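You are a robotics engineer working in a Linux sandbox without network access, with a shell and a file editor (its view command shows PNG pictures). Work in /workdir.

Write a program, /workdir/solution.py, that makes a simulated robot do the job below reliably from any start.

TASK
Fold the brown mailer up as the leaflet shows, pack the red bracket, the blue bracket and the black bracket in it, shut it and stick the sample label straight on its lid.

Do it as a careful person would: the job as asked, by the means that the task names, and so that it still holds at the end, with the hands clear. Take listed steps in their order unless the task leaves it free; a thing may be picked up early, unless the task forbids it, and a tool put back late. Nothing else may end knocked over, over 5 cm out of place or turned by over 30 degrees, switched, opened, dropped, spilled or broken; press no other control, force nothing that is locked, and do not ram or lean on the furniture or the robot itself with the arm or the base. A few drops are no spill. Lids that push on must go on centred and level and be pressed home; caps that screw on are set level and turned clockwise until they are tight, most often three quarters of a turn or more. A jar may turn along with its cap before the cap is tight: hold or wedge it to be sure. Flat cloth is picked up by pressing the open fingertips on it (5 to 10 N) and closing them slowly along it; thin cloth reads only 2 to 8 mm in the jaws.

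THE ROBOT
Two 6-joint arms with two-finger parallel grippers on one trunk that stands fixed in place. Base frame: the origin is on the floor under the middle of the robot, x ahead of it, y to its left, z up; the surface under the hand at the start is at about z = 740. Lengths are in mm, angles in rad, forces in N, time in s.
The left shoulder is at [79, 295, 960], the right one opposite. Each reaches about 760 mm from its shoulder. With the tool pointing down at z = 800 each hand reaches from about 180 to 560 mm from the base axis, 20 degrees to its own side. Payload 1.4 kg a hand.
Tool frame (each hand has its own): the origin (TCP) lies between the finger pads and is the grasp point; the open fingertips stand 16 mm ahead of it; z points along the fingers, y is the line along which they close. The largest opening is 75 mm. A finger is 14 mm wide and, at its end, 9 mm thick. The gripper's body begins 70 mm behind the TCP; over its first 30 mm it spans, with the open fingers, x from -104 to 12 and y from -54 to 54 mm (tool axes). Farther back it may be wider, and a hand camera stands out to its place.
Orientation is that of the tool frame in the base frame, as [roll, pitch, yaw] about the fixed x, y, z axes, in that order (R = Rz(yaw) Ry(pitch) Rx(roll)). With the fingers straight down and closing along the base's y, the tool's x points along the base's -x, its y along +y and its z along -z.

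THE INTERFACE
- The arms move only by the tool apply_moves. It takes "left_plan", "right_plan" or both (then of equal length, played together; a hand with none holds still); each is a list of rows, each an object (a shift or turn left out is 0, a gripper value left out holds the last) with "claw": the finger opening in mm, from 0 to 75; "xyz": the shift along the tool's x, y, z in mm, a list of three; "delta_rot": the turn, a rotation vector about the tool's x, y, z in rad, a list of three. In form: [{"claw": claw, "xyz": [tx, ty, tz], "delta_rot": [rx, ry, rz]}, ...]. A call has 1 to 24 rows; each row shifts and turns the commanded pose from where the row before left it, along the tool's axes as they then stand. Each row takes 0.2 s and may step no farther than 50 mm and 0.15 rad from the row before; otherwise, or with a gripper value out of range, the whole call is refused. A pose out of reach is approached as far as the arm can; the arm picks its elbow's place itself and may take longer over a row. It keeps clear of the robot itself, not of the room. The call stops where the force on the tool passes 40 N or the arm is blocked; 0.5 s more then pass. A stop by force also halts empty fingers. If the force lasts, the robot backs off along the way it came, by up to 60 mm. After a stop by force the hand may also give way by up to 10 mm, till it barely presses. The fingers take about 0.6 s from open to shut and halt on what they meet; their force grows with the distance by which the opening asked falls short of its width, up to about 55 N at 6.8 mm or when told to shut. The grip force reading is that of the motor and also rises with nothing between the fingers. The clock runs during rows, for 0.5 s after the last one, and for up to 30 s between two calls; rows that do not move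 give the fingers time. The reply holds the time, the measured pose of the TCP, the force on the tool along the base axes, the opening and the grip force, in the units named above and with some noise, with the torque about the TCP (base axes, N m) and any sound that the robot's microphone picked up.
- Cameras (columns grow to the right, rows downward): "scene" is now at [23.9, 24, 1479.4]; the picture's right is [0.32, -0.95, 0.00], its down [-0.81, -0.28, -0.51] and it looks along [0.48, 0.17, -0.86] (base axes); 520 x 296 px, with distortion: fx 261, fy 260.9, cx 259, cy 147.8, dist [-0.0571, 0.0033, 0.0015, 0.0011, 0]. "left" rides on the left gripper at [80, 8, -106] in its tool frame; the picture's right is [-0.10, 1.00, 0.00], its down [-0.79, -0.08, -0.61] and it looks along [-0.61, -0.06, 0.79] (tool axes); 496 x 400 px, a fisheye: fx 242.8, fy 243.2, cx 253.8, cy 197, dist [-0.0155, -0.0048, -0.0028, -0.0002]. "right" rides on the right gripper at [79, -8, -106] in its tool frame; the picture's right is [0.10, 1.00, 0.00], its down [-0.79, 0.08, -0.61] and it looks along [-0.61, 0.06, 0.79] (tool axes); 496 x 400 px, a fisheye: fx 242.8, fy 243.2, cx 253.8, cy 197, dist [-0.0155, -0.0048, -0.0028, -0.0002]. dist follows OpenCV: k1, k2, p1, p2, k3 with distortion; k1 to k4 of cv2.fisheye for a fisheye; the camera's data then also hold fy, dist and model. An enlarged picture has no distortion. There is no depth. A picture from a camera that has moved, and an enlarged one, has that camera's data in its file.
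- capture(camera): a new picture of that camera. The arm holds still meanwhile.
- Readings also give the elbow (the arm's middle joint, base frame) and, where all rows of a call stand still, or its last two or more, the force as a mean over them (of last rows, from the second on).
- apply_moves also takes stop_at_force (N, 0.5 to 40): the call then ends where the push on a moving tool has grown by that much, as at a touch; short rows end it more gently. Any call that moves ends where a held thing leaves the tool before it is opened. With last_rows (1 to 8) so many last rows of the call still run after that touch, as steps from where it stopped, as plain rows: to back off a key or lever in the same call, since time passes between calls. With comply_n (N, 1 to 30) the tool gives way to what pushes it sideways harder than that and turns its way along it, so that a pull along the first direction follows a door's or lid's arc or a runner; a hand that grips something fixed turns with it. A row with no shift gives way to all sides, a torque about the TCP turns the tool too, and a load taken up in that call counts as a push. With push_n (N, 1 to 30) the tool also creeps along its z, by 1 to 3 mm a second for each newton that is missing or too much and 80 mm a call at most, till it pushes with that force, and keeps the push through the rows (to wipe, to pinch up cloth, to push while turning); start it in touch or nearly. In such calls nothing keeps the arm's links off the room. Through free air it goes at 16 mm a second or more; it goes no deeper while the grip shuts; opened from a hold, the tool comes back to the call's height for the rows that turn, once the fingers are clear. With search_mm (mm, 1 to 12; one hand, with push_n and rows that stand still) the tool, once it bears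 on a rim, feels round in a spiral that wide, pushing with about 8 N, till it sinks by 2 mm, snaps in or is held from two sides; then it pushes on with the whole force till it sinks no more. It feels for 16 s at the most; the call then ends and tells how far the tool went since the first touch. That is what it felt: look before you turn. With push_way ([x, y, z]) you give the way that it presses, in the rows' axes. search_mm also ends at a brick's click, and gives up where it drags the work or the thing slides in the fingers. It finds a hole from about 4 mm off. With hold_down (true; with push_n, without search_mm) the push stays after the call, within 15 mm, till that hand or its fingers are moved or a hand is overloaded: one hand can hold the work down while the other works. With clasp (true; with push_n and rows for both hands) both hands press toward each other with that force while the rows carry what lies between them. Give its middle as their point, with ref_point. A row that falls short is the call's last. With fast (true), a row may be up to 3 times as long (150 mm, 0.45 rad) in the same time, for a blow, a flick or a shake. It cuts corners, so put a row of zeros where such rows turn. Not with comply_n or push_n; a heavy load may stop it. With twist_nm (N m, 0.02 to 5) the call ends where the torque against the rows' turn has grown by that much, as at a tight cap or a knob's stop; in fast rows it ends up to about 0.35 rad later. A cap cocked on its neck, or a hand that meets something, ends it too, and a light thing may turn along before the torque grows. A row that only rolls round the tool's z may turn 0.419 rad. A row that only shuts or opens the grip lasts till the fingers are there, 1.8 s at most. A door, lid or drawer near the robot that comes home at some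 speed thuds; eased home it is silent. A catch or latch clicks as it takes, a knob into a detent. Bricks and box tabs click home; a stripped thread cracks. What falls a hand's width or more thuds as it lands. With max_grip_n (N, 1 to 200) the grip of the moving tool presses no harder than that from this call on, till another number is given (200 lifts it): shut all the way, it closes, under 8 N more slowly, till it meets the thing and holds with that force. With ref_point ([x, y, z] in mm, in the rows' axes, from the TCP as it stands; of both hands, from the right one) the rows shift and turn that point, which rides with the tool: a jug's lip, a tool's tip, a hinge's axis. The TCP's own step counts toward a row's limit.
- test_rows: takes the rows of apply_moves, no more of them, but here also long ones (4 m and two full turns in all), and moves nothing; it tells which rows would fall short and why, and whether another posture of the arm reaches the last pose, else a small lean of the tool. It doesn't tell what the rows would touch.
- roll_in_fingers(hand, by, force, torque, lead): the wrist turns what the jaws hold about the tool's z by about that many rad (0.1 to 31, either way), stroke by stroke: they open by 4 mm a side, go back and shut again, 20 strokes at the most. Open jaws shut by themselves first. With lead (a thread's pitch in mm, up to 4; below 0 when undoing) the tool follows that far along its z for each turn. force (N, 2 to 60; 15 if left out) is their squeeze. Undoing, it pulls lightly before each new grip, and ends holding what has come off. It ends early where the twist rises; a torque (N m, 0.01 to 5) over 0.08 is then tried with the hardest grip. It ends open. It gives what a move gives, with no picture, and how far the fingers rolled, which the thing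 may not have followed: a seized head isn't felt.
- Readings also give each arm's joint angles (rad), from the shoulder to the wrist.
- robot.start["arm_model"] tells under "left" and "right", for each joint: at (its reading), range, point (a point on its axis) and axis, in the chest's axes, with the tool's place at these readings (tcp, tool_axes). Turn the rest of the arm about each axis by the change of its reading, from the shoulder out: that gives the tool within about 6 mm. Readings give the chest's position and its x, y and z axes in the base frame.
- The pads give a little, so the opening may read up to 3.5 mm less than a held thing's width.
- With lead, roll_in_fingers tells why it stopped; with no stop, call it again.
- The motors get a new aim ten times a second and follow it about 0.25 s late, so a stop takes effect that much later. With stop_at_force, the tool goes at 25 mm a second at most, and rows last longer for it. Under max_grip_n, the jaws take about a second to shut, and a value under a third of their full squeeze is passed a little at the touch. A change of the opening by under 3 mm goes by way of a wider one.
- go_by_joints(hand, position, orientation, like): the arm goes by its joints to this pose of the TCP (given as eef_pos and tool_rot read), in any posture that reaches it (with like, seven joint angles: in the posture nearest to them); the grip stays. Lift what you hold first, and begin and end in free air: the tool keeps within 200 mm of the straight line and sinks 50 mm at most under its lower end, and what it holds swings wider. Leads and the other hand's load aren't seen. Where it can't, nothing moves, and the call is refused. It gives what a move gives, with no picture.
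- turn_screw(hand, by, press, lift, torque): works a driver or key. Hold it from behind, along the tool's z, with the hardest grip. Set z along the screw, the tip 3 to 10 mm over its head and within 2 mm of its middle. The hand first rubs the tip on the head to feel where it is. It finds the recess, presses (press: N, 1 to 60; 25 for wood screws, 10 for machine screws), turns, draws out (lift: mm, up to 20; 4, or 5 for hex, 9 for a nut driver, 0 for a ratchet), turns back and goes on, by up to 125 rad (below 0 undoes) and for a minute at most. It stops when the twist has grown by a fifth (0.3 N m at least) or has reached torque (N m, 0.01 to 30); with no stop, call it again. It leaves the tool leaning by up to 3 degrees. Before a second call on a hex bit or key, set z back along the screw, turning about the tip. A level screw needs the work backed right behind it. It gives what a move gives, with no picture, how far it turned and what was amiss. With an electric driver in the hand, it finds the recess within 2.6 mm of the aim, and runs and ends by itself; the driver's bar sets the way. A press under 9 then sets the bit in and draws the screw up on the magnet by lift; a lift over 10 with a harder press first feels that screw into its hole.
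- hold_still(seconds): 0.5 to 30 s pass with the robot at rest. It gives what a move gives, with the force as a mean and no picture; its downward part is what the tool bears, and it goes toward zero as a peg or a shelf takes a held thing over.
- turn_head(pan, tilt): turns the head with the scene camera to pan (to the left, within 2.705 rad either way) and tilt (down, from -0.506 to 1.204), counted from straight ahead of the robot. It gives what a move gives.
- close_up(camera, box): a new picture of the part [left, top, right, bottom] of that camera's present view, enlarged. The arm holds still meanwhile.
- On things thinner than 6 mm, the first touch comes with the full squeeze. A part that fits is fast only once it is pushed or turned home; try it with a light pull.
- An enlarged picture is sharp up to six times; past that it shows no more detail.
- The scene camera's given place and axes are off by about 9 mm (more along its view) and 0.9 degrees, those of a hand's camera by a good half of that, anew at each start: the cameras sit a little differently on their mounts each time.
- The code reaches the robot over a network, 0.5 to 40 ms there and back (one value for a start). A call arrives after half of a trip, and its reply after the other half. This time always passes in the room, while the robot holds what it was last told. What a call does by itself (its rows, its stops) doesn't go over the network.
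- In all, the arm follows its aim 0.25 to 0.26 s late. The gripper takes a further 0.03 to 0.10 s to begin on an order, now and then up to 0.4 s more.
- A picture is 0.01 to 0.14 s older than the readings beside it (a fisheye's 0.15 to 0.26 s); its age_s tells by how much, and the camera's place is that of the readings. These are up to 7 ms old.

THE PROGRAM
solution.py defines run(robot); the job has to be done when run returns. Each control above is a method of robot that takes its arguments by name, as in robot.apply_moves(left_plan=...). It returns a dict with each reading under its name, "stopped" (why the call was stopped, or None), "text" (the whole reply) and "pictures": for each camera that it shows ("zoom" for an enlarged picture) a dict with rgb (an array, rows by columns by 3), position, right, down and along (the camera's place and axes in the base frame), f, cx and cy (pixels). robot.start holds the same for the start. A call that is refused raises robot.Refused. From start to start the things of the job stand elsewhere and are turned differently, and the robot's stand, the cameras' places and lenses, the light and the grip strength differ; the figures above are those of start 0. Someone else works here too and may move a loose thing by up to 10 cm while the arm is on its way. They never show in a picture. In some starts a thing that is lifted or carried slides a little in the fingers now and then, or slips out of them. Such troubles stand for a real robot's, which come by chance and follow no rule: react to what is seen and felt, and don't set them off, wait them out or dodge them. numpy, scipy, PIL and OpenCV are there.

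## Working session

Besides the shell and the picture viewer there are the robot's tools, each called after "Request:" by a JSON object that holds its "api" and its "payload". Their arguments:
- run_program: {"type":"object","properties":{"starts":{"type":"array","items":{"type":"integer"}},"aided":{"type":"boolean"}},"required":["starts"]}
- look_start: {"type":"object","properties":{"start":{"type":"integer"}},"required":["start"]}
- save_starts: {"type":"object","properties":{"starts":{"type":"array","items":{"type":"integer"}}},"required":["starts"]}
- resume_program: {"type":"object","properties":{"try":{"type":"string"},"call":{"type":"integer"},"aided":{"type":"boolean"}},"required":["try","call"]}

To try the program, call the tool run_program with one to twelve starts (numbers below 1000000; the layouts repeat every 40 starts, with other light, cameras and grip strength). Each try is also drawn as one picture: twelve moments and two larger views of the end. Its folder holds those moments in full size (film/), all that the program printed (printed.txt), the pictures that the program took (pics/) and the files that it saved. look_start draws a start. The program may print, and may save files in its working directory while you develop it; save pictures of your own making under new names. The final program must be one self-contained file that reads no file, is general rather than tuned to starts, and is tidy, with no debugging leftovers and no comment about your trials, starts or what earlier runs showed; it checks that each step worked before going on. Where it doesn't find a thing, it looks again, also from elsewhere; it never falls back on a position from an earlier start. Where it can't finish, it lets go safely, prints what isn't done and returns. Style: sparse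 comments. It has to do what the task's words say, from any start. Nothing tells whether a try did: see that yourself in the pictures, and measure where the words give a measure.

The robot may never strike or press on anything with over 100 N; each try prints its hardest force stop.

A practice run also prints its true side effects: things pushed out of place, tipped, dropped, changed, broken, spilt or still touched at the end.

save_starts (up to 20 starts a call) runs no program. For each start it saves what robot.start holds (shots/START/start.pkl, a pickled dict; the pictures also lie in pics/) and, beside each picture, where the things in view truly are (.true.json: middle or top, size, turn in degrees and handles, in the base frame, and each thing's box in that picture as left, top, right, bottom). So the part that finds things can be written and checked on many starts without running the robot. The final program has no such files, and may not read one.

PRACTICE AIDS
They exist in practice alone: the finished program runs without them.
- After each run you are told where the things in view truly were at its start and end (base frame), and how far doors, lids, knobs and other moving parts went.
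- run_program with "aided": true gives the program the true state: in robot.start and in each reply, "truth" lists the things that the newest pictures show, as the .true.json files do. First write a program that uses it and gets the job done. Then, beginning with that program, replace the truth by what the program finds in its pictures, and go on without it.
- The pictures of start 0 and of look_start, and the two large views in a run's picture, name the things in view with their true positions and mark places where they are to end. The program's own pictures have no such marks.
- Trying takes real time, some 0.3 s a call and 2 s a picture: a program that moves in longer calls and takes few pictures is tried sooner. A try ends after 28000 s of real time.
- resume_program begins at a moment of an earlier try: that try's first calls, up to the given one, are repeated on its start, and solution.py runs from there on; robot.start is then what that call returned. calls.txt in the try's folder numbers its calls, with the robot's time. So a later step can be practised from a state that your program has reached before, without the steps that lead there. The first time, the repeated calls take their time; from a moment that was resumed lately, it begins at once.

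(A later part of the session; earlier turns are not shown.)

```bash
cd /workdir; cat src/g_ways.py
```

```text
# ---------------------------------------------------------------- attitudes and contacts

def attitude(camera, toward=0, tilt=0):
    """Fingers down with the camera standing out to one bearing, then pointed toward another (degrees)."""
    return tipped(Z, toward) @ tipped(-Y, tilt) @ tipped(Z, np.subtract(camera, toward) - 180) @ DOWN


def options(*values):
    """Every combination of the values, as one array for each of them."""
    return vec(*product(*values)).T


def attitudes(cameras, towards, tilts):
    return attitude(*vec(*[(c, a, t) for c in cameras for t in tilts for a in (towards if t else [0])]).T)


ATTITUDES = attitudes(range(0, 360, 18), range(0, 360, 20), (0, 12, 23, 33, 43))
STEEPNESS = (1 + ATTITUDES[:, 2, 2]) * 4
LEVEL = np.concatenate([attitudes((a, a + 180), [a], (8, 18, 26, 34, 42)) for a in range(0, 360, 15)])


def xyz(x, y, z):
    return np.stack(np.broadcast_arrays(x, y, z), -1).astype(float)


def tip_at(r, point, tip=TIP):
    """Poses with these attitudes that have a point of the tool at a point."""
    return stack(r, point - (r @ tip[..., None])[..., 0])


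def tip_corners(r, claw):
    return vec(*[(x, s * (claw / 2 + y), 16) for x in (-6, 8) for y in (0, 9) for s in (-1, 1)]) @ r.swapaxes(-1, -2)


def touching(r, claw, point, push):
    """Poses with the fingertips centred on a point as they come up to it along push."""
    tips = tip_corners(r, claw)
    middle = tips.mean(-2)
    return stack(r, point - middle - push * ((tips - middle[..., None, :]) @ push).max(-1)[..., None])


def standing(r, claw, point, push=0 * Z):
    """As touching, but with the fingertips' lowest corner at the point's height."""
    poses = touching(r, claw, point, push)
    poses[..., 2, 3] = point[..., 2] - tip_corners(r, claw)[..., 2].min(-1)
    return poses


def on_edge(r, point, y):
    """Poses with the lower end of a fingertip's edge, at the tool's y, on a point."""
    return tip_at(r, point, xyz(np.where(r[..., 2, 0] > 0.05, -6, np.where(r[..., 2, 0] < -0.05, 8, 1)), y, 16))


def gripping(panel, point, slant=0, flip=1):
    """Poses with the tips closed on a point of a panel's frame, slanted in its plane toward its y."""
    r = tipped(Z, slant) @ np.c_[-Y, Z, -X] @ tipped(Z, 90 - 90 * np.asarray(flip))
    return panel @ tip_at(r, point)


def toward(r, direction):
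    """+1 where the tool's y has a part along a direction, else -1."""
    return np.sign(r[..., 1] @ direction)


# ---------------------------------------------------------------- ways to raise the front and back walls

WALL = LID_Y - WALL_Y
SPRING = 0.58  # the share of a fold that a crease keeps


def prying(box, hand):
    """One finger stands on the base while the other presses on the front wall's edge and rolls up with it."""
    rolls = (14,) if box.angles["front"] < 4 else (18, 22, 26, 30, 34)
    x, slant, camera, roll = options((-66, -44, 44, 66), (-28, -14, 0, 14, 28), (0, 180), rolls)
    ways = Ways(hand, np.abs(slant) / 7 + np.abs(x) / 40 - roll / 3)
    upright = tipped(Y, slant) @ attitude(camera)

    def pose(angle, claw):
        return box.pose @ on_edge(tipped(-X, angle) @ upright, xyz(x, 21 - WALL_Y, CARD),
                                  toward(upright, Y) * (claw / 2 + 9))

    ways.pose, ways.roll, ways.heel = pose, roll, xyz(1, toward(upright, Y) * 42, 16)
    ways.add(shifted(pose(0, 75), Z * 40), 75)
    for angle, claw in ((0, 75), (roll / 2, 64), (roll, 56)):
        ways.add(pose(angle, claw), claw)
    return ways


def scooping(box, hand):
    """One finger slips under the raised front wall; the jaws shut and swing it upright."""
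    tilts = [t for t in (44, 36, 28, 20, 12, 4) if 55 <= t + box.angles["front"] <= 98] or [44]
    x, slant, camera, tilt = options((-68, -52, -36, 36, 52, 68), (-40, -27, -14, 0, 14, 27, 40), (0, 180), tilts)
    ways = Ways(hand, np.abs(slant) / 7 + np.abs(x) / 40 + (max(tilts) - tilt) / 6)
    upright = tipped(Y, slant) @ attitude(camera)
    r, angle = tipped(X, tilt) @ upright, rad(box.angles["front"])
    low = np.maximum(9 * np.sin(rad(tilt)), WALL * np.sin(angle) - 22)
    y = -WALL_Y - WALL * np.cos(angle) + (WALL * np.sin(angle) - low) * np.tan(rad(tilt))
    for out, back, claw in ((11, 60, 30), (11, 14, 30), (10, 0, 30), (-1, 0, 30), (-1, 0, 8)):
        ways.add(box.pose @ backed(on_edge(r, xyz(x, y - out, low), -toward(upright, Y) * claw / 2), back), claw)
    for lean in (tilt, tilt / 2, 0 * tilt):
        point = xyz(x, -WALL_Y, MID) + (WALL - 16) * xyz(0, -np.sin(rad(lean)), np.cos(rad(lean)))
        ways.add(box.pose @ tip_at(tipped(X, lean) @ upright, point), 0)
    return ways


def pinning(box, hand, spots, claw, folds, inward):
    """The open fingertips press the mailer to the bench, with the hand as far to its own side as may be."""
    s = SIDES[hand]
    poses = np.concatenate([standing(LEVEL, claw, vec(s * x, y, CARD)) for x, y in spots])
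    tips = np.abs(spread(poses, xyz(1, (-claw / 2 - 5, claw / 2 + 5), 16))).max(1)
    poses = poses[(tips[:, 0] < max(x for x, _ in spots) + 30) & (tips[:, 1] < 46 + 25 * (box.angles["back"] < 20))]
    aside = (s * spread(poses, hand_points(claw))[..., 0]).min(1)
    poses, aside = poses[aside > -40], aside[aside > -40]
    ways = Ways(hand, (s * poses[:, 0, 3] * inward - np.minimum(aside, 90) * 0.5) / 3)
    cloud = np.concatenate([box.bent(angles).raised() for angles in [{}] + folds])
    ways.add(box.pose @ backed(poses, 40), claw, cloud)
    ways.add(box.pose @ poses, claw, cloud, push=-14 * Z)
    return ways


def sweeping(box, hand):
    """The closed fingers push the front wall over toward the base."""
    ways, start = Weave(hand, STEEPNESS), box.angles["front"]
    rest, r = box.raised(chain("front")), box.pose[:3, :3] @ ATTITUDES
    for k, angle in enumerate([start] * 3 + [a for a in (70, 90, 110, 125, 137) if a > start + 10] + [147]):
        bent = box.bent({"front": angle})
        push, own = bent.frame("front")[:3, 2], bent.cloud(chain("front"))
        point = at(bent.frame("front"), (43, SIDES[hand] * 22, -MID))
        poses, near = touching(r, 0, point - push * 12 * (k < 2), push), np.linalg.norm(own - point, axis=1) < 35
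        ways.add(backed(poses, 50 * (k == 0)), 0, np.r_[rest, own[~near] + push * 4], own[near],
                 17 * unit(push - Z) if angle == 147 else push * np.clip(0.5 * k - 1, 0, 2))
    return ways


def carrying(box, hand, name="front"):
    """A grip on a standing wall from above."""
    y, slant, flip = options((-58, -28, 28, 58), (-40, -22, 0, 22, 40), (1, -1))
    ways = Ways(hand, np.abs(slant) / 10 + np.abs(y) / 20)
    poses, rest = gripping(box.frame(name), xyz(38, y, 0), slant, flip), box.cloud(but=[name])
    ways.add(backed(poses, 45), 26, rest)
    ways.add(poses, 26, rest)
    return ways


def heeled(box, side, angle=15):
    """The blank tilted about its far rear rim, so that the back ear on one side stands off the bench."""
    s = SIDES[side]
    return box.moved(box.pose @ hinge(vec(-s * END_X, 50.8, 0), unit([0.4 * s, 0.92, 0]), -s * rad(angle)))


def heeling(box, side):
    ways = carrying(box, other(side))
    poses = ways.steps[1][0]
    tilted = heeled(box, side)
    poses = tilted.pose @ inv(box.pose) @ poses
    ways.add(poses, 0)
    ways.add(backed(poses, 55), 30)
    ways.cost = ways.cost + SIDES[side] * (inv(box.pose) @ ways.steps[1][0])[:, 0, 3] / 15
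    return ways


# The back wall's fold, the base's pitch, the held ear's fold, and the push downward.
RAISE = ((0, 25, 0, 0), (30, 25, 0, 0), (60, 22, 0, 0), (90, 17, 0, 0), (110, 15, 0, 0), (124, 12, 0, 0))
CRUSH = ((135, 6, -10, 1), (142, 2, -22, 2), (149, 0, -32, 3), (130, 8, -20, 0))
RELAX = ((115, 14, -18, 0), (100, 14, -14, 0), (86, 10, -10, 0))


def pitched(box, back, pitch):
    return box.bent({"back": back}).moved(box.pose @ hinge(vec(0, -WALL_Y, 0), X, rad(pitch)))


def levering(box, side):
    """The flat back ear is the handle by which the back wall is folded against the bench."""
    s, ear = SIDES[side], side + " back ear"
    slant, = options((22, 25, 28, 32))
    ways = Ways(side, np.abs(slant - 28) / 3)

    def grip(state, angle):
        return gripping(state.bent({ear: angle}).frame(ear), vec(29, 16 * s, 0), slant * s, s)

    first = grip(heeled(box, side), 12) if box.angles["back"] < 30 else grip(box, box.angles[ear])
    ways.add(backed(first, 60), 60)
    ways.add(first, 60)
    for back, pitch, angle, force in tuple(row for row in RAISE if row[0] > box.angles["back"] - 5) + CRUSH + RELAX:
        ways.add(grip(pitched(box, back, pitch), angle), 0, push=-Z * force)
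    ways.add(backed(ways.steps[-1][0], 50), 24)
    return ways


def crushing(box, hand):
    """The closed fingers bear down on the back wall while the other hand holds it folded over."""
    r = box.pose[:3, :3] @ attitudes(range(0, 360, 24), range(0, 360, 45), (0, 14, 28))
    ways = Ways(hand, (1 + r[:, 2, 2]) * 12)
    for (back, pitch, *_), force, off in zip(RAISE[-1:] * 2 + CRUSH + CRUSH[-1:], (0, 0, 3, 8, 14, 0, 0), (50, 4, 0, 0, 0, 4, 50)):
        bent = pitched(box, back, pitch)
        push, wall = bent.frame("back")[:3, 2], bent.cloud(["back"])
        point = at(bent.frame("back"), (41, -SIDES[hand] * 30, -MID)) + off * unit(Z - push)
        ways.add(touching(r, 0, point, push), 0, bent.raised(["back"]), wall, force * unit(push - Z))
    return ways


# ---------------------------------------------------------------- ways to close a side

def tucking(box, side, name, last=143):
    """The closed fingers sweep an ear in, low above the base."""
    ways, start = Weave(side, STEEPNESS), box.angles[name]
    rest, r = box.raised([name]), box.pose[:3, :3] @ ATTITUDES
    for k, angle in enumerate([start] * 3 + [a for a in (30, 60, 90, 115, 132) if a > start + 10] + [last]):
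        bent = box.bent({name: angle})
        push, own = unit(bent.frame(name)[:3, 2] * (1, 1, 0)), bent.cloud([name])
        point = at(bent.frame(name), (np.interp(angle, (0, 60), (43, 39)), 0, -MID))
        point[2] = TABLE + np.interp(angle, (100, 135), (12, 6))
        poses = standing(r, 0, point - push * 8 * (k < 2), push)
        ways.add(backed(poses, 50 * (k == 0)), 0, np.r_[rest, own[own[:, 2] > point[2] + 30] + push * 4], own,
                 push * min(0.3 * k, 1.2) * (k > 1))
    return ways


EARS = {side: [side + " front ear", side + " back ear"] for side in SIDES}


def flap(side):
    return chain(side + " outer")


# The trailing finger's place (x, z), the opening, the pushes inward and down.
CURL = ((225, 22, 75, 0, 0), (224, 0, 75, 0, 5), (213, 0, 75, 6.5, 3), (211, 16, 75, 6.5, 0), (205, 31, 75, 5.5, 0),
        (194, 44, 66, 4, 0), (178, 52, 50, 3, 0), (160, 54, 32, 1.5, 0), (142, 48, 26, 1.5, 0),
        (175, 52, 55, 0, 0), (197, 54, 72, 0, 0), (200, 100, 72, 0, 0))


def curling(box, side, effort=1.0):
    """One finger's pad walks the side flap's end up and in, which breaks its upper creases."""
    s = SIDES[side]
    lean, = options((15, 24, 33))
    ways, r = Ways(side, lean / 6), tipped(X, lean) @ tipped(Y, s * 6) @ attitude(-90)
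    inward, rest = -s * box.pose[:3, 0], box.raised(flap(side))
    for x, z, claw, force, down in CURL:
        ways.add(box.pose @ tip_at(r, vec(s * x, -10, z), vec(8, toward(r[0], s * X) * claw / 2, 16)), claw,
                 rest if x > 170 else NOTHING, push=inward * force * effort - Z * down)
    return ways


def lifting(box, side):
    """A grip on the inner wall lifts the outer one, which breaks its crease."""
    s = SIDES[side]
    slant, = options((20, 30, 40))
    ways, inward = Ways(side, np.abs(slant - 28) / 4), -s * box.pose[:3, 0]

    def grip(outer, slope):
        bent = box.bent({side + " outer": outer, side + " top": slope - outer - 3, side + " inner": 3})
        return gripping(bent.frame(side + " inner"), vec(30, -5 * s, 0), -slant * s, s)

    start, slope = box.angles[side + " outer"], np.clip(sum(box.angles[name] for name in flap(side)), 50, 80)
    ways.add(backed(grip(start, slope), 50), 45)
    ways.add(grip(start, slope), 45)
    for outer, slope in ((max(20, start), 64), (max(40, start), 68), (60, 74), (72, 80)):
        ways.add(grip(outer, slope), 0, push=3 * (Z * np.cos(rad(outer)) + inward * np.sin(rad(outer))))
    ways.add(grip(40, 66), 0)
    ways.add(backed(grip(40, 66), 45), 40)
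    return ways


def squaring(box, side, name):
    """A grip on a tucked ear pulls its wall upright."""
    s, way, wall = SIDES[side], 1 if "front" in name else -1, PANELS[name].parent
    forward, y = options((22, 30, 38, 45), (16, 22))
    ways, r = Ways(side, np.abs(forward - 30) / 8 - y / 6), tipped(X, forward) @ attitude(-90)
    poses = box.pose @ tip_at(r, xyz(s * 91, -way * y, 30))
    rest = np.r_[box.raised(EARS[side]), box.bent({"front": 90, "back": 90}).raised(EARS[side])]
    pulled = hinge(box.frame(wall)[:3, 3], box.frame(wall)[:3, 1], rad(box.angles[wall] - 93)) @ poses
    ways.add(backed(poses, 50), 30, rest)
    ways.add(poses, 30, rest)
    ways.add(pulled, 0, push=way * 1.5 * box.pose[:3, 1] - 2 * Z)
    ways.add(backed(pulled, 50), 24)
    return ways


# The trailing finger's place (x, z), the opening, the leans outward and forward, the pushes inward and down.
ROLL = ((215, 86, 50, 42, 20, 0, 0), (215, 36, 50, 42, 20, 0, 0), (185, 28, 50, 42, 18, 0, 0),
        (150, 28, 50, 42, 15, 0.5, 0), (130, 33, 50, 42, 15, 0.5, 0), (112, 40, 50, 42, 15, 0.5, 0),
        (96, 44, 50, 42, 18, 0.5, 0), (96, 44, 50, 30, 22, 0.5, 0), (96, 44, 50, 18, 28, 0.5, 1),
        (96, 40, 47, 8, 30, 0.5, 2), (96, 33, 41, 3, 30, 0.5, 3), (96, 24, 31, 2, 30, 0.5, 2),
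        (96, 13, 24, 0, 30, 0.5, 1))
CLICK = ((97, 9, 11, -4, 30, 0, 0), (99, 12, 24, -2, 30, 0, 0), (99, 30, 24, -3, 30, 0, 0), (99, 30, 12, -6, 30, 0, 0),
         (97, 14, 12, -6, 30, 0, 8), (99, 12, 24, -2, 30, 0, 0))
LEAVE = ((104, 22, 60, 0, 30, 0, 0), (108, 84, 60, 0, 30, 0, 0))


def clamping(box, side):
    """A light grip on a finished side wall."""
    s = SIDES[side]
    y, slant, flip = options((-36, -24, -8, 8), (0, 12, 24, 36, 48, 56, 64), (1, -1))
    ways, wall = Ways(side, np.abs(y) / 12 + slant / 24), flap(side) + EARS[side]
    poses = box.pose @ tip_at(tipped(X, slant) @ attitude(-90 * flip), xyz(s * 90, y, 20))
    ways.add(backed(poses, 60), 30, box.raised(wall))
    ways.add(poses, 30, box.raised(wall))
    ways.grip = 6.5
    return ways


def seating(box, side):
    """The closed fingertips press on the top of a rolled wall."""
    forward, lean = options((10, 20, 30, 40), (0, 12))
    ways, s = Ways(side, forward / 10 + lean / 4), SIDES[side]
    poses = box.pose @ standing(tipped(X, forward) @ tipped(Y, s * lean) @ attitude(-90), 0, vec(s * 90, -6, 61))
    for up, force in ((30, 0), (0, 0), (0, 16), (0, 0), (30, 0)):
        ways.add(shifted(poses, Z * up), 0, box.raised(flap(side) + EARS[side]), push=-Z * force)
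    return ways


def rolling(box, side):
    """One finger raises the outer wall while the other rolls the inner wall over it."""
    s = SIDES[side]
    extra, = options((0, 5, 10))
    ways = Ways(side, extra / 3)
    for x, z, claw, lean, forward, force, down in ROLL + CLICK + LEAVE:
        r = tipped(X, forward + extra) @ tipped(Y, s * lean) @ attitude(-90)
        y = -np.tan(rad(30)) * max(z - 44, 0) * (x < 200)
        ways.add(box.pose @ tip_at(r, vec(s * x, y, z), vec(8, toward(r[0], s * X) * claw / 2, 16)), claw,
                 push=-s * box.pose[:3, 0] * force - Z * down)
    return ways


# ---------------------------------------------------------------- ways to fold and shut the lid

def lid_attitudes(box, side, slant, swing, flip):
    """Fingers pointing inward along the lid's plane and closing across it."""
    s = SIDES[side]
    r = gripping(np.eye(4), 0 * X, -s * (90 - slant), flip)[:, :3, :3]
    return box.frame("lid")[:3, :3] @ r @ tipped(X, swing * flip)


def holding(box, side):
    """A pinch on the lid and its flat wing."""
    slant, flip = options((0, 15, 30, 45, 60), (1, -1))
    ways, rest = Ways(side), box.cloud(but=[side + " wing", "lid"])
    poses = tip_at(lid_attitudes(box, side, slant, 0 * slant, flip),
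                   at(box.frame("lid"), (38, -SIDES[side] * (WING_X - 12), 0)))
    ways.add(backed(poses, 70), 40, box.cloud())
    ways.add(poses, 40, rest)
    return ways


def bending(box, side, name):
    """A grip on a wing or on the tuck turns it on its crease."""
    s = SIDES[side]
    if name == "tuck":
        spot, slant, flip = options(range(3), (0, 20, 35, 50, 65, 80, 90), (1, -1))
        point, slant, angles = vec((30, 52, 0), (24, 62, 0), (34, 30, 0))[spot.astype(int)] * (1, -s, 1), -s * slant, (30, 55, 75, 95, 75, 55)
    else:
        y, slant, flip = options((-10, 0, 8), (0, 15, 30, 45, 60), (1, -1))
        point, slant, angles = xyz(24, y * s, 0), s * slant, (20, 42, 65, 42)
    ways, rest = Ways(side), box.cloud(but=[name])
    poses = [gripping(box.bent({name: a}).frame(name), point, slant, flip) for a in (box.angles[name], *angles)]
    ways.add(backed(poses[0], 50), 30, rest)
    ways.add(poses[0], 30, rest)
    for pose in poses[1:]:
        ways.add(pose, 0, rest)
    ways.add(poses[-1], 30, rest)
    ways.add(backed(poses[-1], 50), 30, rest)
    return ways


def folding(box, side):
    """One finger pushes a wing over while the other passes behind the lid; then they pinch it flat."""
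    name = side + " wing"
    slant, swing, flip = options((0, 8, 15, 22, 30, 38, 45, 60), (-8, 0, 8), (1, -1))
    ways, r = Ways(side, np.abs(swing) / 5), lid_attitudes(box, side, slant, swing, flip)
    crease, rest = box.crease(name), box.cloud(but=[name, "lid"])
    y = at(inv(crease), at(box.frame("lid"), (55, 0, 0)))[1]
    lead = xyz(1, toward(r, crease[:3, 2]) * 24.5, 16)
    ways.add(backed(tip_at(r, at(crease, (40, y, -4)), lead), 45), 40, box.cloud())
    for x, z, along, across in ((40, -4, 0, 0), (33, 18, 0, 0.5), (18, 34, -1, 1), (0, 38, -2, 0.3),
                                (-20, 38, -3, -0.5), (-42, 38, -2.5, -0.5)):
        ways.add(tip_at(r, at(crease, (x, y, z)), lead), 40, rest, push=crease[:3, :3] @ vec(along, 0, across))
    ways.add(shifted(ways.steps[-1][0], -crease[:3, 2] * 13), 0, rest)
    return ways


def tipping(box, hand, grips):
    """The hand that pinches the lid folds it forward against the bench."""
    ways, hold = Ways(hand), inv(box.frame("lid")) @ grips
    for angle, force in ((box.angles["lid"], 0), (15, 3), (30, 3), (45, 3), (28, 0)):
        lid = box.bent({"lid": angle}).frame("lid")
        ways.add(lid @ hold, 0, push=-Z * force)
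    return ways


def backing(box, hand):
    """The closed fingers stand on the bench as a stop behind the back wall."""
    s = SIDES[hand]
    r = attitudes(range(0, 360, 15), range(0, 360, 15), (25, 35, 45, 52))
    poses = np.concatenate([standing(r, 0, vec(s * x, WALL_Y + 4, 0), -Y) for x in (15, 35, 55)])
    aside = (s * spread(poses, hand_points(0))[..., 0]).min(1)
    poses = poses[aside > 0]
    ways = Ways(hand, np.abs(s * spread(poses, TIP[None])[:, 0, 0] - 15) / 6)
    lid = np.concatenate([box.bent({"lid": a}).cloud(["lid", "tuck"]) for a in (box.angles["lid"], 60)])
    ways.add(box.pose @ shifted(poses, (0, 20, 20)), 0, box.cloud())
    ways.add(box.pose @ poses, 0, np.r_[lid, box.cloud(but=["lid", "tuck", "back", "base"])], box.cloud(["back"]))
    return ways


def tuck_end(box):
    """Where the tuck's end lies from the inner rim of the front wall's top, in the mailer's axes."""
    end, top = (at(inv(box.pose) @ box.frame(name), (PANELS[name].length, 0, 0)) for name in ("tuck", "front"))
    return end - top - Y * CARD


def shutting(box, hand, line=None):
    """The lower finger steers the tuck in behind the front wall, then the upper one brings the lid down."""
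    line = -25 * SIDES[hand] if line is None else line
    tilt, lean, swing, camera, share = options((42, 48), (-24, -12, 0, 12, 24), (-24, -12, 0, 12, 24), (0, 180), (1, 0.4, -0.4))
    ways, x = Ways(hand, (np.abs(lean) + np.abs(swing)) / 10 + (1 - share) * 5), share * np.clip(line, -45, 45)
    r = box.pose[:3, :3] @ tipped(Z, swing) @ tipped(Y, lean) @ tipped(X, tilt) @ attitude(camera)
    lower, back, lid, tuck = -toward(r, box.pose[:3, 1]), *(box.angles[name] for name in ("back", "lid", "tuck"))
    more = np.clip(1.2 * (8 - tuck_end(box.bent({"lid": 150 - back, "tuck": 96}))[1]), -4, 14)
    for slope, fold, force in ((0, tuck - 16, 0), (0, tuck, 0), (124, 66, 1), (134, 82, 2), (141, 94 + more, 3),
                               (148, 97 + more, 3.3), (157, 96 + more, 3.3)):
        bent = box.bent({"lid": max(lid, slope - back), "tuck": fold})
        ways.add(tip_at(r, at(bent.frame("tuck"), xyz(36, -x, -MID)), xyz(1, lower * 21, 16)), 42,
                 bent.raised(chain("lid") + ["front"]), push=bent.frame("tuck")[:3, 2] * force)
    for claw in (32, 22, 12):
        ways.add(tip_at(r, at(box.pose, xyz(x, -57, 64)), xyz(1, lower * claw / 2, 16)), claw, push=-4 * Z)
    ways.add(shifted(ways.steps[-1][0], Z * 30), 12)
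    return ways


def pressing(box, hand):
    """The closed fingertips press the lid home."""
    poses = box.pose @ standing(LEVEL, 0, vec(0, -34, 60))
    ways = Ways(hand, (1 + LEVEL[:, 2, 2]) * 8)
    for up, force in ((70, 0), (25, 0), (0, 0), (0, 8), (0, 0), (60, 0)):
        ways.add(shifted(poses, Z * up), 0, box.cloud() if up > 60 else NOTHING, push=-Z * force)
    return ways


# ---------------------------------------------------------------- ways to move the brackets and the label

def cuboid(xs, ys, zs):
    return vec(*product(xs, ys, zs))


STANDING = np.array([cuboid((-12, 12), (-33, 33), (0, 5)), cuboid((-4, 4), (-29, 29), (0, 30)),
                     cuboid((-7, 7), (-31, -21), (31, 36)), cuboid((-7, 7), (21, 31), (31, 36))])
LYING = frame(rot(Y * rad(99)), (-16, 0, 12))
BRACKET = {False: STANDING, True: at(LYING, STANDING)}


def moving(hand, name, start, lies, ends, cloud, claw=48, twists=(-20, 0, 20), leans=(0,)):
    """A grip across a bracket takes it from one pose to any of the others. Jaws set askew turn it as they shut."""
    camera, tilt, twist, lean, end = options((90, 270), (-46, -36, -24, -12, 0, 12, 24, 36, 46), twists, leans,
                                             range(len(ends)))
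    ways = Ways(hand, np.abs(tilt) / 12 + np.abs(twist) / 9 + np.abs(lean) / 5, but=[name])
    ways.ends, r = ends[end.astype(int)], attitude(camera, camera + 180, tilt)
    claw, height, held = (claw + 13, 8, 36) if lies else (claw, 14, 8)
    hold, askew = tip_at(r, Z * height), tipped(Z, twist) @ tipped(Y, lean) @ r
    pick = tip_at(askew, xyz(-lean / 20, 0, height))
    pick[:, 2, 3] += np.maximum(3 - pick[:, 2, 3] - tip_corners(askew, claw)[..., 2].min(1), 0)
    pick = start @ pick
    own = np.r_[cuboid((-7, 7), (-33, -20, 20, 33), (8, 22, 36)), cuboid((-12, 12), (-22, 0, 22), [6])]
    ways.add(backed(pick, 60), claw, cloud)
    ways.add(pick, claw, cloud, at(start @ LYING if lies else start, own))
    ways.add(shifted(pick, Z * 70), held)
    ways.add(shifted(ways.ends @ hold, Z * 70), held, cloud)
    ways.add(ways.ends @ hold, held + 16, cloud)
    ways.add(backed(ways.ends @ hold, 75), held + 16, cloud)
    return ways


MANNERS = ({}, {"claw": 62, "twists": (-42, 42)}, {"claw": 38, "twists": (-35, -18, 0, 18, 35), "leans": (-42, -24, 24, 42)})


def slots(box, x):
    return np.array([box.pose @ flat(x, 0, yaw, CARD + 1) for yaw in (0, np.pi)])


def label_place(box):
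    return box.pose @ flat(18, 4, 0, 59)


def labelling(box, hand, label):
    """A pinch on the label's overhang takes it off the feeder and lays it on the lid."""
    slope, slant, flip, turn = options((25, 35, 45), (-75, -55, -35, -18, 0, 18, 35, 55, 75), (1, -1), (0, 180))
    ways = Ways(hand, np.abs(slope - 25) / 8 + np.abs(slant) / 25 + turn / 90, but=["label"])
    ways.places = label_place(box) @ stack(tipped(Z, turn), 0 * X)

    def grip(slope, up):
        edge = stack(tipped(Z, -90) @ tipped(-Y, slope), xyz(np.sign(slant) * np.minimum(np.abs(slant) / 3, 18), -26, up))
        return gripping(edge, 0 * X, slant, flip)

    pick, lay = label @ grip(slope, 0), ways.places @ grip(slope + 8, 9)
    ways.add(backed(pick, 45), 30, box.cloud())
    ways.add(pick, 30, box.cloud())
    ways.add(shifted(pick, Z * 15 - label[:3, 1] * 10), 0)
    ways.add(shifted(pick, Z * 70 - label[:3, 1] * 30), 0)
    ways.add(shifted(lay, Z * 60), 0)
    ways.add(lay, 0, box.cloud(but=["lid"]))
    for back, up in ((0, 6), (14, 6), (40, 10), (60, 40)):
        ways.add(stack(np.eye(3), Z * up - ways.places[:, :3, 1] * back) @ lay, 14)
    return ways


def dabbing(hand, place, spots, cloud=NOTHING):
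    """The closed fingertips press on spots of the label."""
    ways = Ways(hand, (1 + LEVEL[:, 2, 2]) * 8)
    for spot in spots:
        poses = place @ standing(LEVEL, 0, vec(*spot, 0))
        ways.add(shifted(poses, Z * 22), 0, cloud)
        ways.add(poses, 0, cloud)
    return ways
```

```bash
cd /workdir; cat src/b_rig.py src/c_box.py src/m_watch.py
```

```text
# ---------------------------------------------------------------- the robot

DOWN = np.diag([-1.0, 1.0, -1.0])


class Eye:
    """What a camera's true mount (error[:6]) and lens (error[6:9]) have beyond the given ones."""

    def __init__(self, pic):
        self.pic = {k: v for k, v in pic.items() if k != "rgb"}
        self.tone = bench_tone(pic)
        self.nominal = np.eye(4)
        self.error = np.zeros(9)
        self.tips = [None, None]

    def corrected(self, pic, error=None):
        scale, du, dv = (self.error if error is None else error)[6:9]
        zoom = pic["f"] / self.pic["f"]
        return dict(pic, f=pic["f"] * (1 + scale), fy=pic.get("fy", pic["f"]) * (1 + scale),
                    cx=pic["cx"] + du * zoom, cy=pic["cy"] + dv * zoom)


class Rig:
    """Moves both hands along true poses and keeps track of what they were told."""

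    def __init__(self, robot):
        self.robot = robot
        self.arms = {h: Arm(h, robot.start) for h in HANDS}
        self.last, self.clicks = robot.start, 0
        self.eyes = {name: Eye(pic) for name, pic in robot.start["pictures"].items()}
        for hand, arm in self.arms.items():
            self.eyes[hand].nominal = inv(arm.fk(arm.q)) @ camera_pose(robot.start["pictures"][hand])

    def __getitem__(self, hand):
        return self.arms[hand]

    def call(self, name, **args):
        reply = getattr(self.robot, name)(**args)
        if "left_eef_pos" in reply:
            self.last = reply
            for arm in self.arms.values():
                arm.note(reply)
        self.clicks += sum(line.count("click") for line in reply["text"].splitlines() if line.startswith("heard"))
        return reply

    def wait(self, seconds):
        self.call("hold_still", seconds=seconds)

    def send(self, rows):
        """One call of rows, each a dict hand -> (commanded pose, opening)."""
        plans = {}
        for hand in rows[0]:
            arm = self[hand]
            plans[hand + "_plan"] = plan = []
            for pose, arm.claw in (row[hand] for row in rows):
                step = inv(arm.command) @ pose
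                shift, turn = step[:3, 3].round(1), rotvec(step[:3, :3]).round(3)
                plan.append({"xyz": shift.tolist(), "delta_rot": turn.tolist(), "claw": float(np.clip(arm.claw, 0, 75))})
                arm.command = arm.command @ frame(rot(turn), shift)
        reply = self.call("apply_moves", **plans)
        for hand, arm in self.arms.items():
            short = re.search(hand + r" hand out of reach: row ([\d, ]+)\(.*?short by ([\d.]+) mm and ([\d.]+) rad", reply["text"])
            if short:
                arm.astray += len(short[1].split(",")) * (1 + float(short[2]) + 60 * float(short[3]))
            if reply["stopped"]:
                arm.command = arm.read
        return reply

    def play(self, rows, restore=True):
        """Plays rows, and takes them up again where card has merely slid out of the fingers.
        Any stop relaxes both arms, so an idle hand has its push restored."""
        holds = {hand: (arm.command, arm.claw) for hand, arm in self.arms.items()}
        moving, slips = list(rows[0]), 0
        while rows:
            batch, here = [], {hand: self[hand].command for hand in rows[0]}
            for row in rows:
                count = int(max(max(np.divide(gap(here[h], row[h][0]), (49, 0.147))) for h in row)) + 1
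                batch += [{h: (blend(here[h], row[h][0], (k + 1) / count), row[h][1]) for h in row} for k in range(count)]
                here = {h: row[h][0] for h in row}
            reply, rows = self.send(batch[:24]), batch[24:]
            why = reply["stopped"] or ("a hand fell short" if max(self[hand].astray for hand in here) > 25 else "")
            if "left the tool" in why and slips < 4:
                done = int(re.search(r"in row (\d+)", reply["text"])[1])
                rows, slips = [dict(holds, **row) for row in batch[done - 1:]], slips + 1
            elif why:
                for hand in moving:
                    self[hand].forget()
                idle = {hand: hold for hand, hold in holds.items() if hand not in moving}
                if reply["stopped"] and idle and restore:
                    self.play([idle], False)
                raise (Stopped if reply["stopped"] else Failed)(why)

    def move(self, step=25.0, turn=0.12, rest=0, **ways):
        """ways: hand -> leg or legs; a leg is a true pose, or (pose, opening), or (pose, opening, push)."""
        ways = {h: w if isinstance(w, list) else [w] for h, w in ways.items()}
        rows, here = [], {h: (self[h].aim, self[h].claw, self[h].push) for h in ways}
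        for k in range(max(map(len, ways.values()))):
            goals = {}
            for hand, way in ways.items():
                leg = way[min(k, len(way) - 1)]
                leg = leg if isinstance(leg, tuple) else (leg,)
                goals[hand] = leg + (None, here[hand][1], np.zeros(3))[len(leg):]
            count = int(np.ceil(max(max(*np.divide(gap(here[h][0], goals[h][0]), (step, turn)), 1,
                                        np.linalg.norm(goals[h][2] - here[h][2]) / 4) for h in ways)))
            for s in np.arange(1, count + 1) / count:
                rows.append({})
                for hand in ways:
                    (a, ca, fa), (b, cb, fb) = here[hand], goals[hand]
                    rows[-1][hand] = self[hand].order(blend(a, b, s), fa + s * (fb - fa)), ca + s * (cb - ca)
            here = goals
        self.play(rows + rows[-1:] * rest)

    def go(self, hand, legs, step=6.0, turn=0.07, rest=1):
        self.move(step, turn, rest, **{hand: legs})

    def strive(self, hand, legs, *pace, **more):
        """As go, for legs that bear on something. Tells whether the arm got through."""
        try:
            self.go(hand, legs, *pace, **more)
        except Stopped:
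            return False
        return True

    def press(self, hand, leg, *pace, **more):
        """A leg that ends in a hard push; if that stops the arm, it is tried more gently."""
        pose, claw, push = leg
        if not any(self.strive(hand, (pose, claw, push * share), *pace, **more) for share in (1, 0.7, 0.45)):
            raise Stopped("the %s arm is held up" % hand)

    def settle(self, hand):
        """After a move through free air: allows for where the arm has come to rest."""
        arm = self[hand]
        arm.bias = np.clip(arm.bias + 0.8 * (arm.q - arm.want), -0.025, 0.025)

    def jump(self, hand, pose):
        arm = self[hand]
        q = arm.solve(pose)
        order = arm.fk(q)
        self.call("go_by_joints", hand=hand, position=order[:3, 3].tolist(),
                  orientation=Rotation.from_matrix(order[:3, :3]).as_euler("xyz").tolist(),
                  like=np.insert(q, 2, 0).tolist())
        arm.command, arm.astray, arm.bias = order, 0.0, np.zeros(6)
        arm.forget()

    def grip(self, hand, claw, rest=1):
        self.play([{hand: (self[hand].command, claw)}] * (1 + rest))

    def look(self, camera, box=None):
        if box is None:
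            pic = self.call("capture", camera=camera)["pictures"][camera]
        else:
            pic = self.call("close_up", camera=camera, box=[int(b) for b in box])["pictures"]["zoom"]
        eye = self.eyes[camera]
        base = camera_pose(pic) if camera == "scene" else self[camera].pose @ eye.nominal
        view = View(eye.corrected(pic), base @ nudge(eye.error), eye.tone)
        view.raw, view.camera = pic, camera
        return view


# ---------------------------------------------------------------- the mailer

CARD = 3.0
MID = CARD / 2
WALL_X, WALL_Y, EAR_X, WING_X = 93.4, 56.6, 90.2, 82.6
TOP_X, INNER_X, END_X = 151.4, 158.2, 213.8
LID_Y, TUCK_Y, END_Y = 114.5, 224.6, 277.0
SIDES = {"left": -1, "right": 1}


def both(half):
    return np.array(half + [(-x, y) for x, y in half[::-1] if x], float)


class Panel:
    """One stiff piece of the blank. Its frame sits on its crease, with x pointing across it and z inward."""

    def __init__(self, parent, origin, bearing, outline):
        self.parent = parent
        self.seat = flat(*origin, rad(bearing), MID)
        outline = np.array(outline, float)
        area = np.sum(outline[:, 0] * np.roll(outline[:, 1], -1) - outline[:, 1] * np.roll(outline[:, 0], -1))
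        outline = outline if area > 0 else outline[::-1]
        self.outline = at(inv(self.seat), np.c_[outline, np.full(len(outline), MID)])
        self.length = self.outline[:, 0].max()
        corners = self.outline[:, :2].astype(np.float32)
        grid = np.mgrid[8:self.length:14, -98:99:14].reshape(2, -1).T
        inside = [p for p in grid if cv2.pointPolygonTest(corners, tuple(map(float, p)), True) > 3]
        rim = [a + (b - a) * s for a, b in zip(corners, np.roll(corners, -1, 0))
               for s in np.arange(0, 1, 1 / np.ceil(np.linalg.norm(b - a) / 8))]
        self.points = np.pad(np.array(rim + inside), ((0, 0), (0, 1)))
        self.rim = self.points[:len(rim)]


def cut_panels():
    notch = [(0, -103.3), (5.5, -104.8), (9.5, -108.8), (11, -114.3)]
    ear = vec((90.2, 60), (138, 60), (142, 64), (142, 96.8), (117.5, 110.8), (90.2, 112.5))
    wing = vec((82.6, 117.7), (92.3, 119.2), (102.6, 125.6), (114.7, 138.7), (130.8, 164.3), (130.8, 201.2),
               (82.6, 217.6))
    tuck = [(77.1, TUCK_Y), (77.1, 253), (76.1, 260.7), (72.2, 268.4), (64.7, 274.5), (54.5, END_Y)]
    inner = [(53.9, INNER_X), (50.8, END_X), (41, END_X), (39.5, 216.5), (20, 216.5), (18.5, END_X)]
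    panels = {
        "base": Panel(None, (0, 0), 0, both([(WALL_X, -WALL_Y), (WALL_X, WALL_Y)])),
        "front": Panel("base", (0, -WALL_Y), -90, both(notch + [(EAR_X, -114.3), (EAR_X, -WALL_Y)])),
        "back": Panel("base", (0, WALL_Y), 90, both([(EAR_X, WALL_Y), (EAR_X, LID_Y)])),
        "lid": Panel("back", (0, LID_Y), 90, both([(WING_X, LID_Y), (WING_X, TUCK_Y)])),
        "tuck": Panel("lid", (0, TUCK_Y), 90, both(tuck))}
    for side, s in SIDES.items():
        bearing = 90 - 90 * s
        for name, parent, x, half in (("outer", "base", WALL_X, [(58.2, WALL_X), (58.2, TOP_X)]),
                                      ("top", side + " outer", TOP_X, [(53.9, TOP_X), (53.9, INNER_X)]),
                                      ("inner", side + " top", INNER_X, inner)):
            panels[side + " " + name] = Panel(parent, (s * x, 0), bearing, both(half)[:, ::-1] * (s, 1))
        panels[side + " front ear"] = Panel("front", (s * EAR_X, -80), bearing, ear * (s, -1))
        panels[side + " back ear"] = Panel("back", (s * EAR_X, 80), bearing, ear * (s, 1))
        panels[side + " wing"] = Panel("lid", (s * WING_X, 182), bearing, wing * (s, 1))
    return panels


PANELS = cut_panels()


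def chain(name):
    """A panel and all that hang on it."""
    names = [name]
    for child, panel in PANELS.items():
        if panel.parent in names:
            names.append(child)
    return names


def folded(degrees):
    return stack(tipped(-Y, degrees), 0 * X)


class Box:
    """Where the mailer's base lies and how far each crease is folded, in degrees."""

    def __init__(self, pose, angles=None):
        self.pose = pose
        self.angles = dict(dict.fromkeys(list(PANELS)[1:], 0.0), **(angles or {}))
        self.frames = {}

    def crease(self, name):
        """The panel's frame as it would be with its crease flat."""
        panel = PANELS[name]
        if panel.parent is None:
            return self.pose @ panel.seat
        return self.frame(panel.parent) @ inv(PANELS[panel.parent].seat) @ panel.seat

    def frame(self, name):
        if name not in self.frames:
            self.frames[name] = self.crease(name) @ folded(self.angles.get(name, 0))
        return self.frames[name]

    def bent(self, angles):
        return Box(self.pose, dict(self.angles, **angles))

    def moved(self, pose):
        return Box(pose, self.angles)

    def cloud(self, names=PANELS, but=()):
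        return np.concatenate([at(self.frame(name), PANELS[name].points) for name in names if name not in but])

    def raised(self, but=()):
        points = self.cloud(but=but)
        return points[points[:, 2] > TABLE + 12]


# ---------------------------------------------------------------- keeping track of things

def finger_solids(arm):
    return [at(arm.pose, (block.corners + Y * arm.width / 2) * (1, s, 1)) for block in FINGER for s in (1, -1)]


def arm_solids(arm):
    """Convex pieces that together cover an arm."""
    joints = [at(link, p) for link, p in zip(arm.links(arm.q), arm.points)]
    ball = unit(vec(*[p for p in product((-1, 0, 1), repeat=3) if any(p)]))
    centres = balls(arm, arm.pose)[LINKS]
    limbs = [np.r_[a + ball * 50, b + ball * 45] for a, b in zip(joints[1:3], joints[2:4])]
    return (finger_solids(arm) + [at(arm.pose, block.corners) for block in BODY] + limbs
            + [c + ball * (r + 3) for c, r in zip(centres, RADII[LINKS]) if np.isfinite(c).all()])


class Watch:
    """What is known of the things on the bench."""

    def __init__(self, robot):
        self.rig = Rig(robot)
        self.bench, self.box, self.label = Bench(), None, None
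        self.brackets, self.lies, self.doubt, self.locked = {}, {}, {}, []

    def look(self, camera, points=None, pad=8):
        """A view, and the parts of the robot that stand in it."""
        view = self.rig.look(camera, None if points is None or camera != "scene" else zoom_box(self.rig, points, pad))
        view.robot = [solid for hand, arm in self.rig.arms.items()
                      for solid in (finger_solids(arm) if hand == camera else arm_solids(arm))]
        return view

    def expect(self, angles, doubt=20):
        self.box = self.box.bent(angles)
        self.doubt.update(dict.fromkeys(angles, doubt))

    def in_box(self, pose):
        return (np.abs(at(inv(self.box.pose), pose[:3, 3])[:2]) < (WALL_X, WALL_Y)).all()

    def place_bracket(self, colour, pose, lies=False):
        self.bench = self.bench.without(colour)
        self.brackets[colour], self.lies[colour] = pose, lies
        if not self.in_box(pose):
            self.bench.put(colour, pose, *np.c_[BRACKET[lies].min((0, 1)), BRACKET[lies].max((0, 1))])

    def place_label(self, pose):
        self.label = pose
        self.bench.put("feeder", pose, *FEEDER)
        self.bench.put("label", pose, (-32, 32), (-42, 40), (-8, 8))

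    def sight_bracket(self, colour, camera, near=None):
        """A bracket's pose and whether it lies on its side, or None."""
        view = self.look(camera, None if near is None else near + cuboid((-130, 130), (-130, 130), [0]), 0)
        hidden = self.bench.solids("tray", "fixtures", "feeder") * (colour != "red")
        rough = find_bracket(view, colour, view.robot + hidden, near)
        if rough is None:
            return None
        if self.in_box(rough):
            rough = shifted(rough, Z * CARD)
            view.robot += [self.box.cloud([name]) for name in ("front", "left inner", "right inner")]
        *found, share = fit_bracket([view], colour, rough, hidden)
        return found if share > 0.2 else None

    def spot(self, colour, *cameras, wide="scene"):
        """Finds a bracket anew: near its last place with the cameras, else anywhere. Tells whether it was seen."""
        for camera in (*cameras, None):
            near = self.brackets[colour] if camera else (self.sight_bracket(colour, wide) or [None])[0]
            found = None if near is None else self.sight_bracket(colour, camera or wide, near[:3, 3])
            if found:
                self.place_bracket(colour, *found)
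                return True
        return False

    def sight_label(self, camera, near=None):
        view = self.look(camera, None if near is None else near + cuboid((-130, 130), (-130, 130), [0]), 0)
        found = [on_feeder(view, pose) for pose in find_label(view, near=near)]
        return next((pose for pose in found if pose is not None), None)

    def spot_label(self, *cameras, wide="scene"):
        for camera in (*cameras, None):
            near = self.label if camera else self.sight_label(wide)
            found = None if near is None else self.sight_label(camera or wide, near[:3, 3])
            if found is not None:
                self.place_label(found)
                return True
        return False

    def label_on_lid(self):
        """The label's pose from where it should be on the lid, or None."""
        place = label_place(self.box)
        found = find_label(self.look("scene", self.box.cloud(), 12), place[2, 3], place[:3, 3])
        return inv(place) @ found[0] if found else None

    def views(self, hand, pad=8):
        return [self.look(camera, self.box.cloud(), pad) for camera in ("scene", *([hand] if hand else HANDS))]

    def observe(self, hand=None):
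        """Reads the mailer's pose and folds from the head's camera and from a hand's, or both hands'."""
        doubt = {name: self.doubt.get(name, 3) for name in CREASES}
        for side in self.locked:
            doubt.update(dict.fromkeys(flap(side) + EARS[side], 1))
        for pad, reach in ((8, 3), (50, 5), (300, 6)):
            box, left, tally = match([Sight(view, self.box) for view in self.views(hand, pad)], self.box, doubt, reach)
            moved = distances(box.pose, self.box.pose)
            if lost(tally) < 0.3:
                self.box, self.doubt = box, {name: d for name, d in left.items() if d > 7}
                if moved < 35 and pad < 300:
                    return
        if lost(tally) >= 0.3:
            raise Lost("the mailer doesn't lie on the bench as it should")
```

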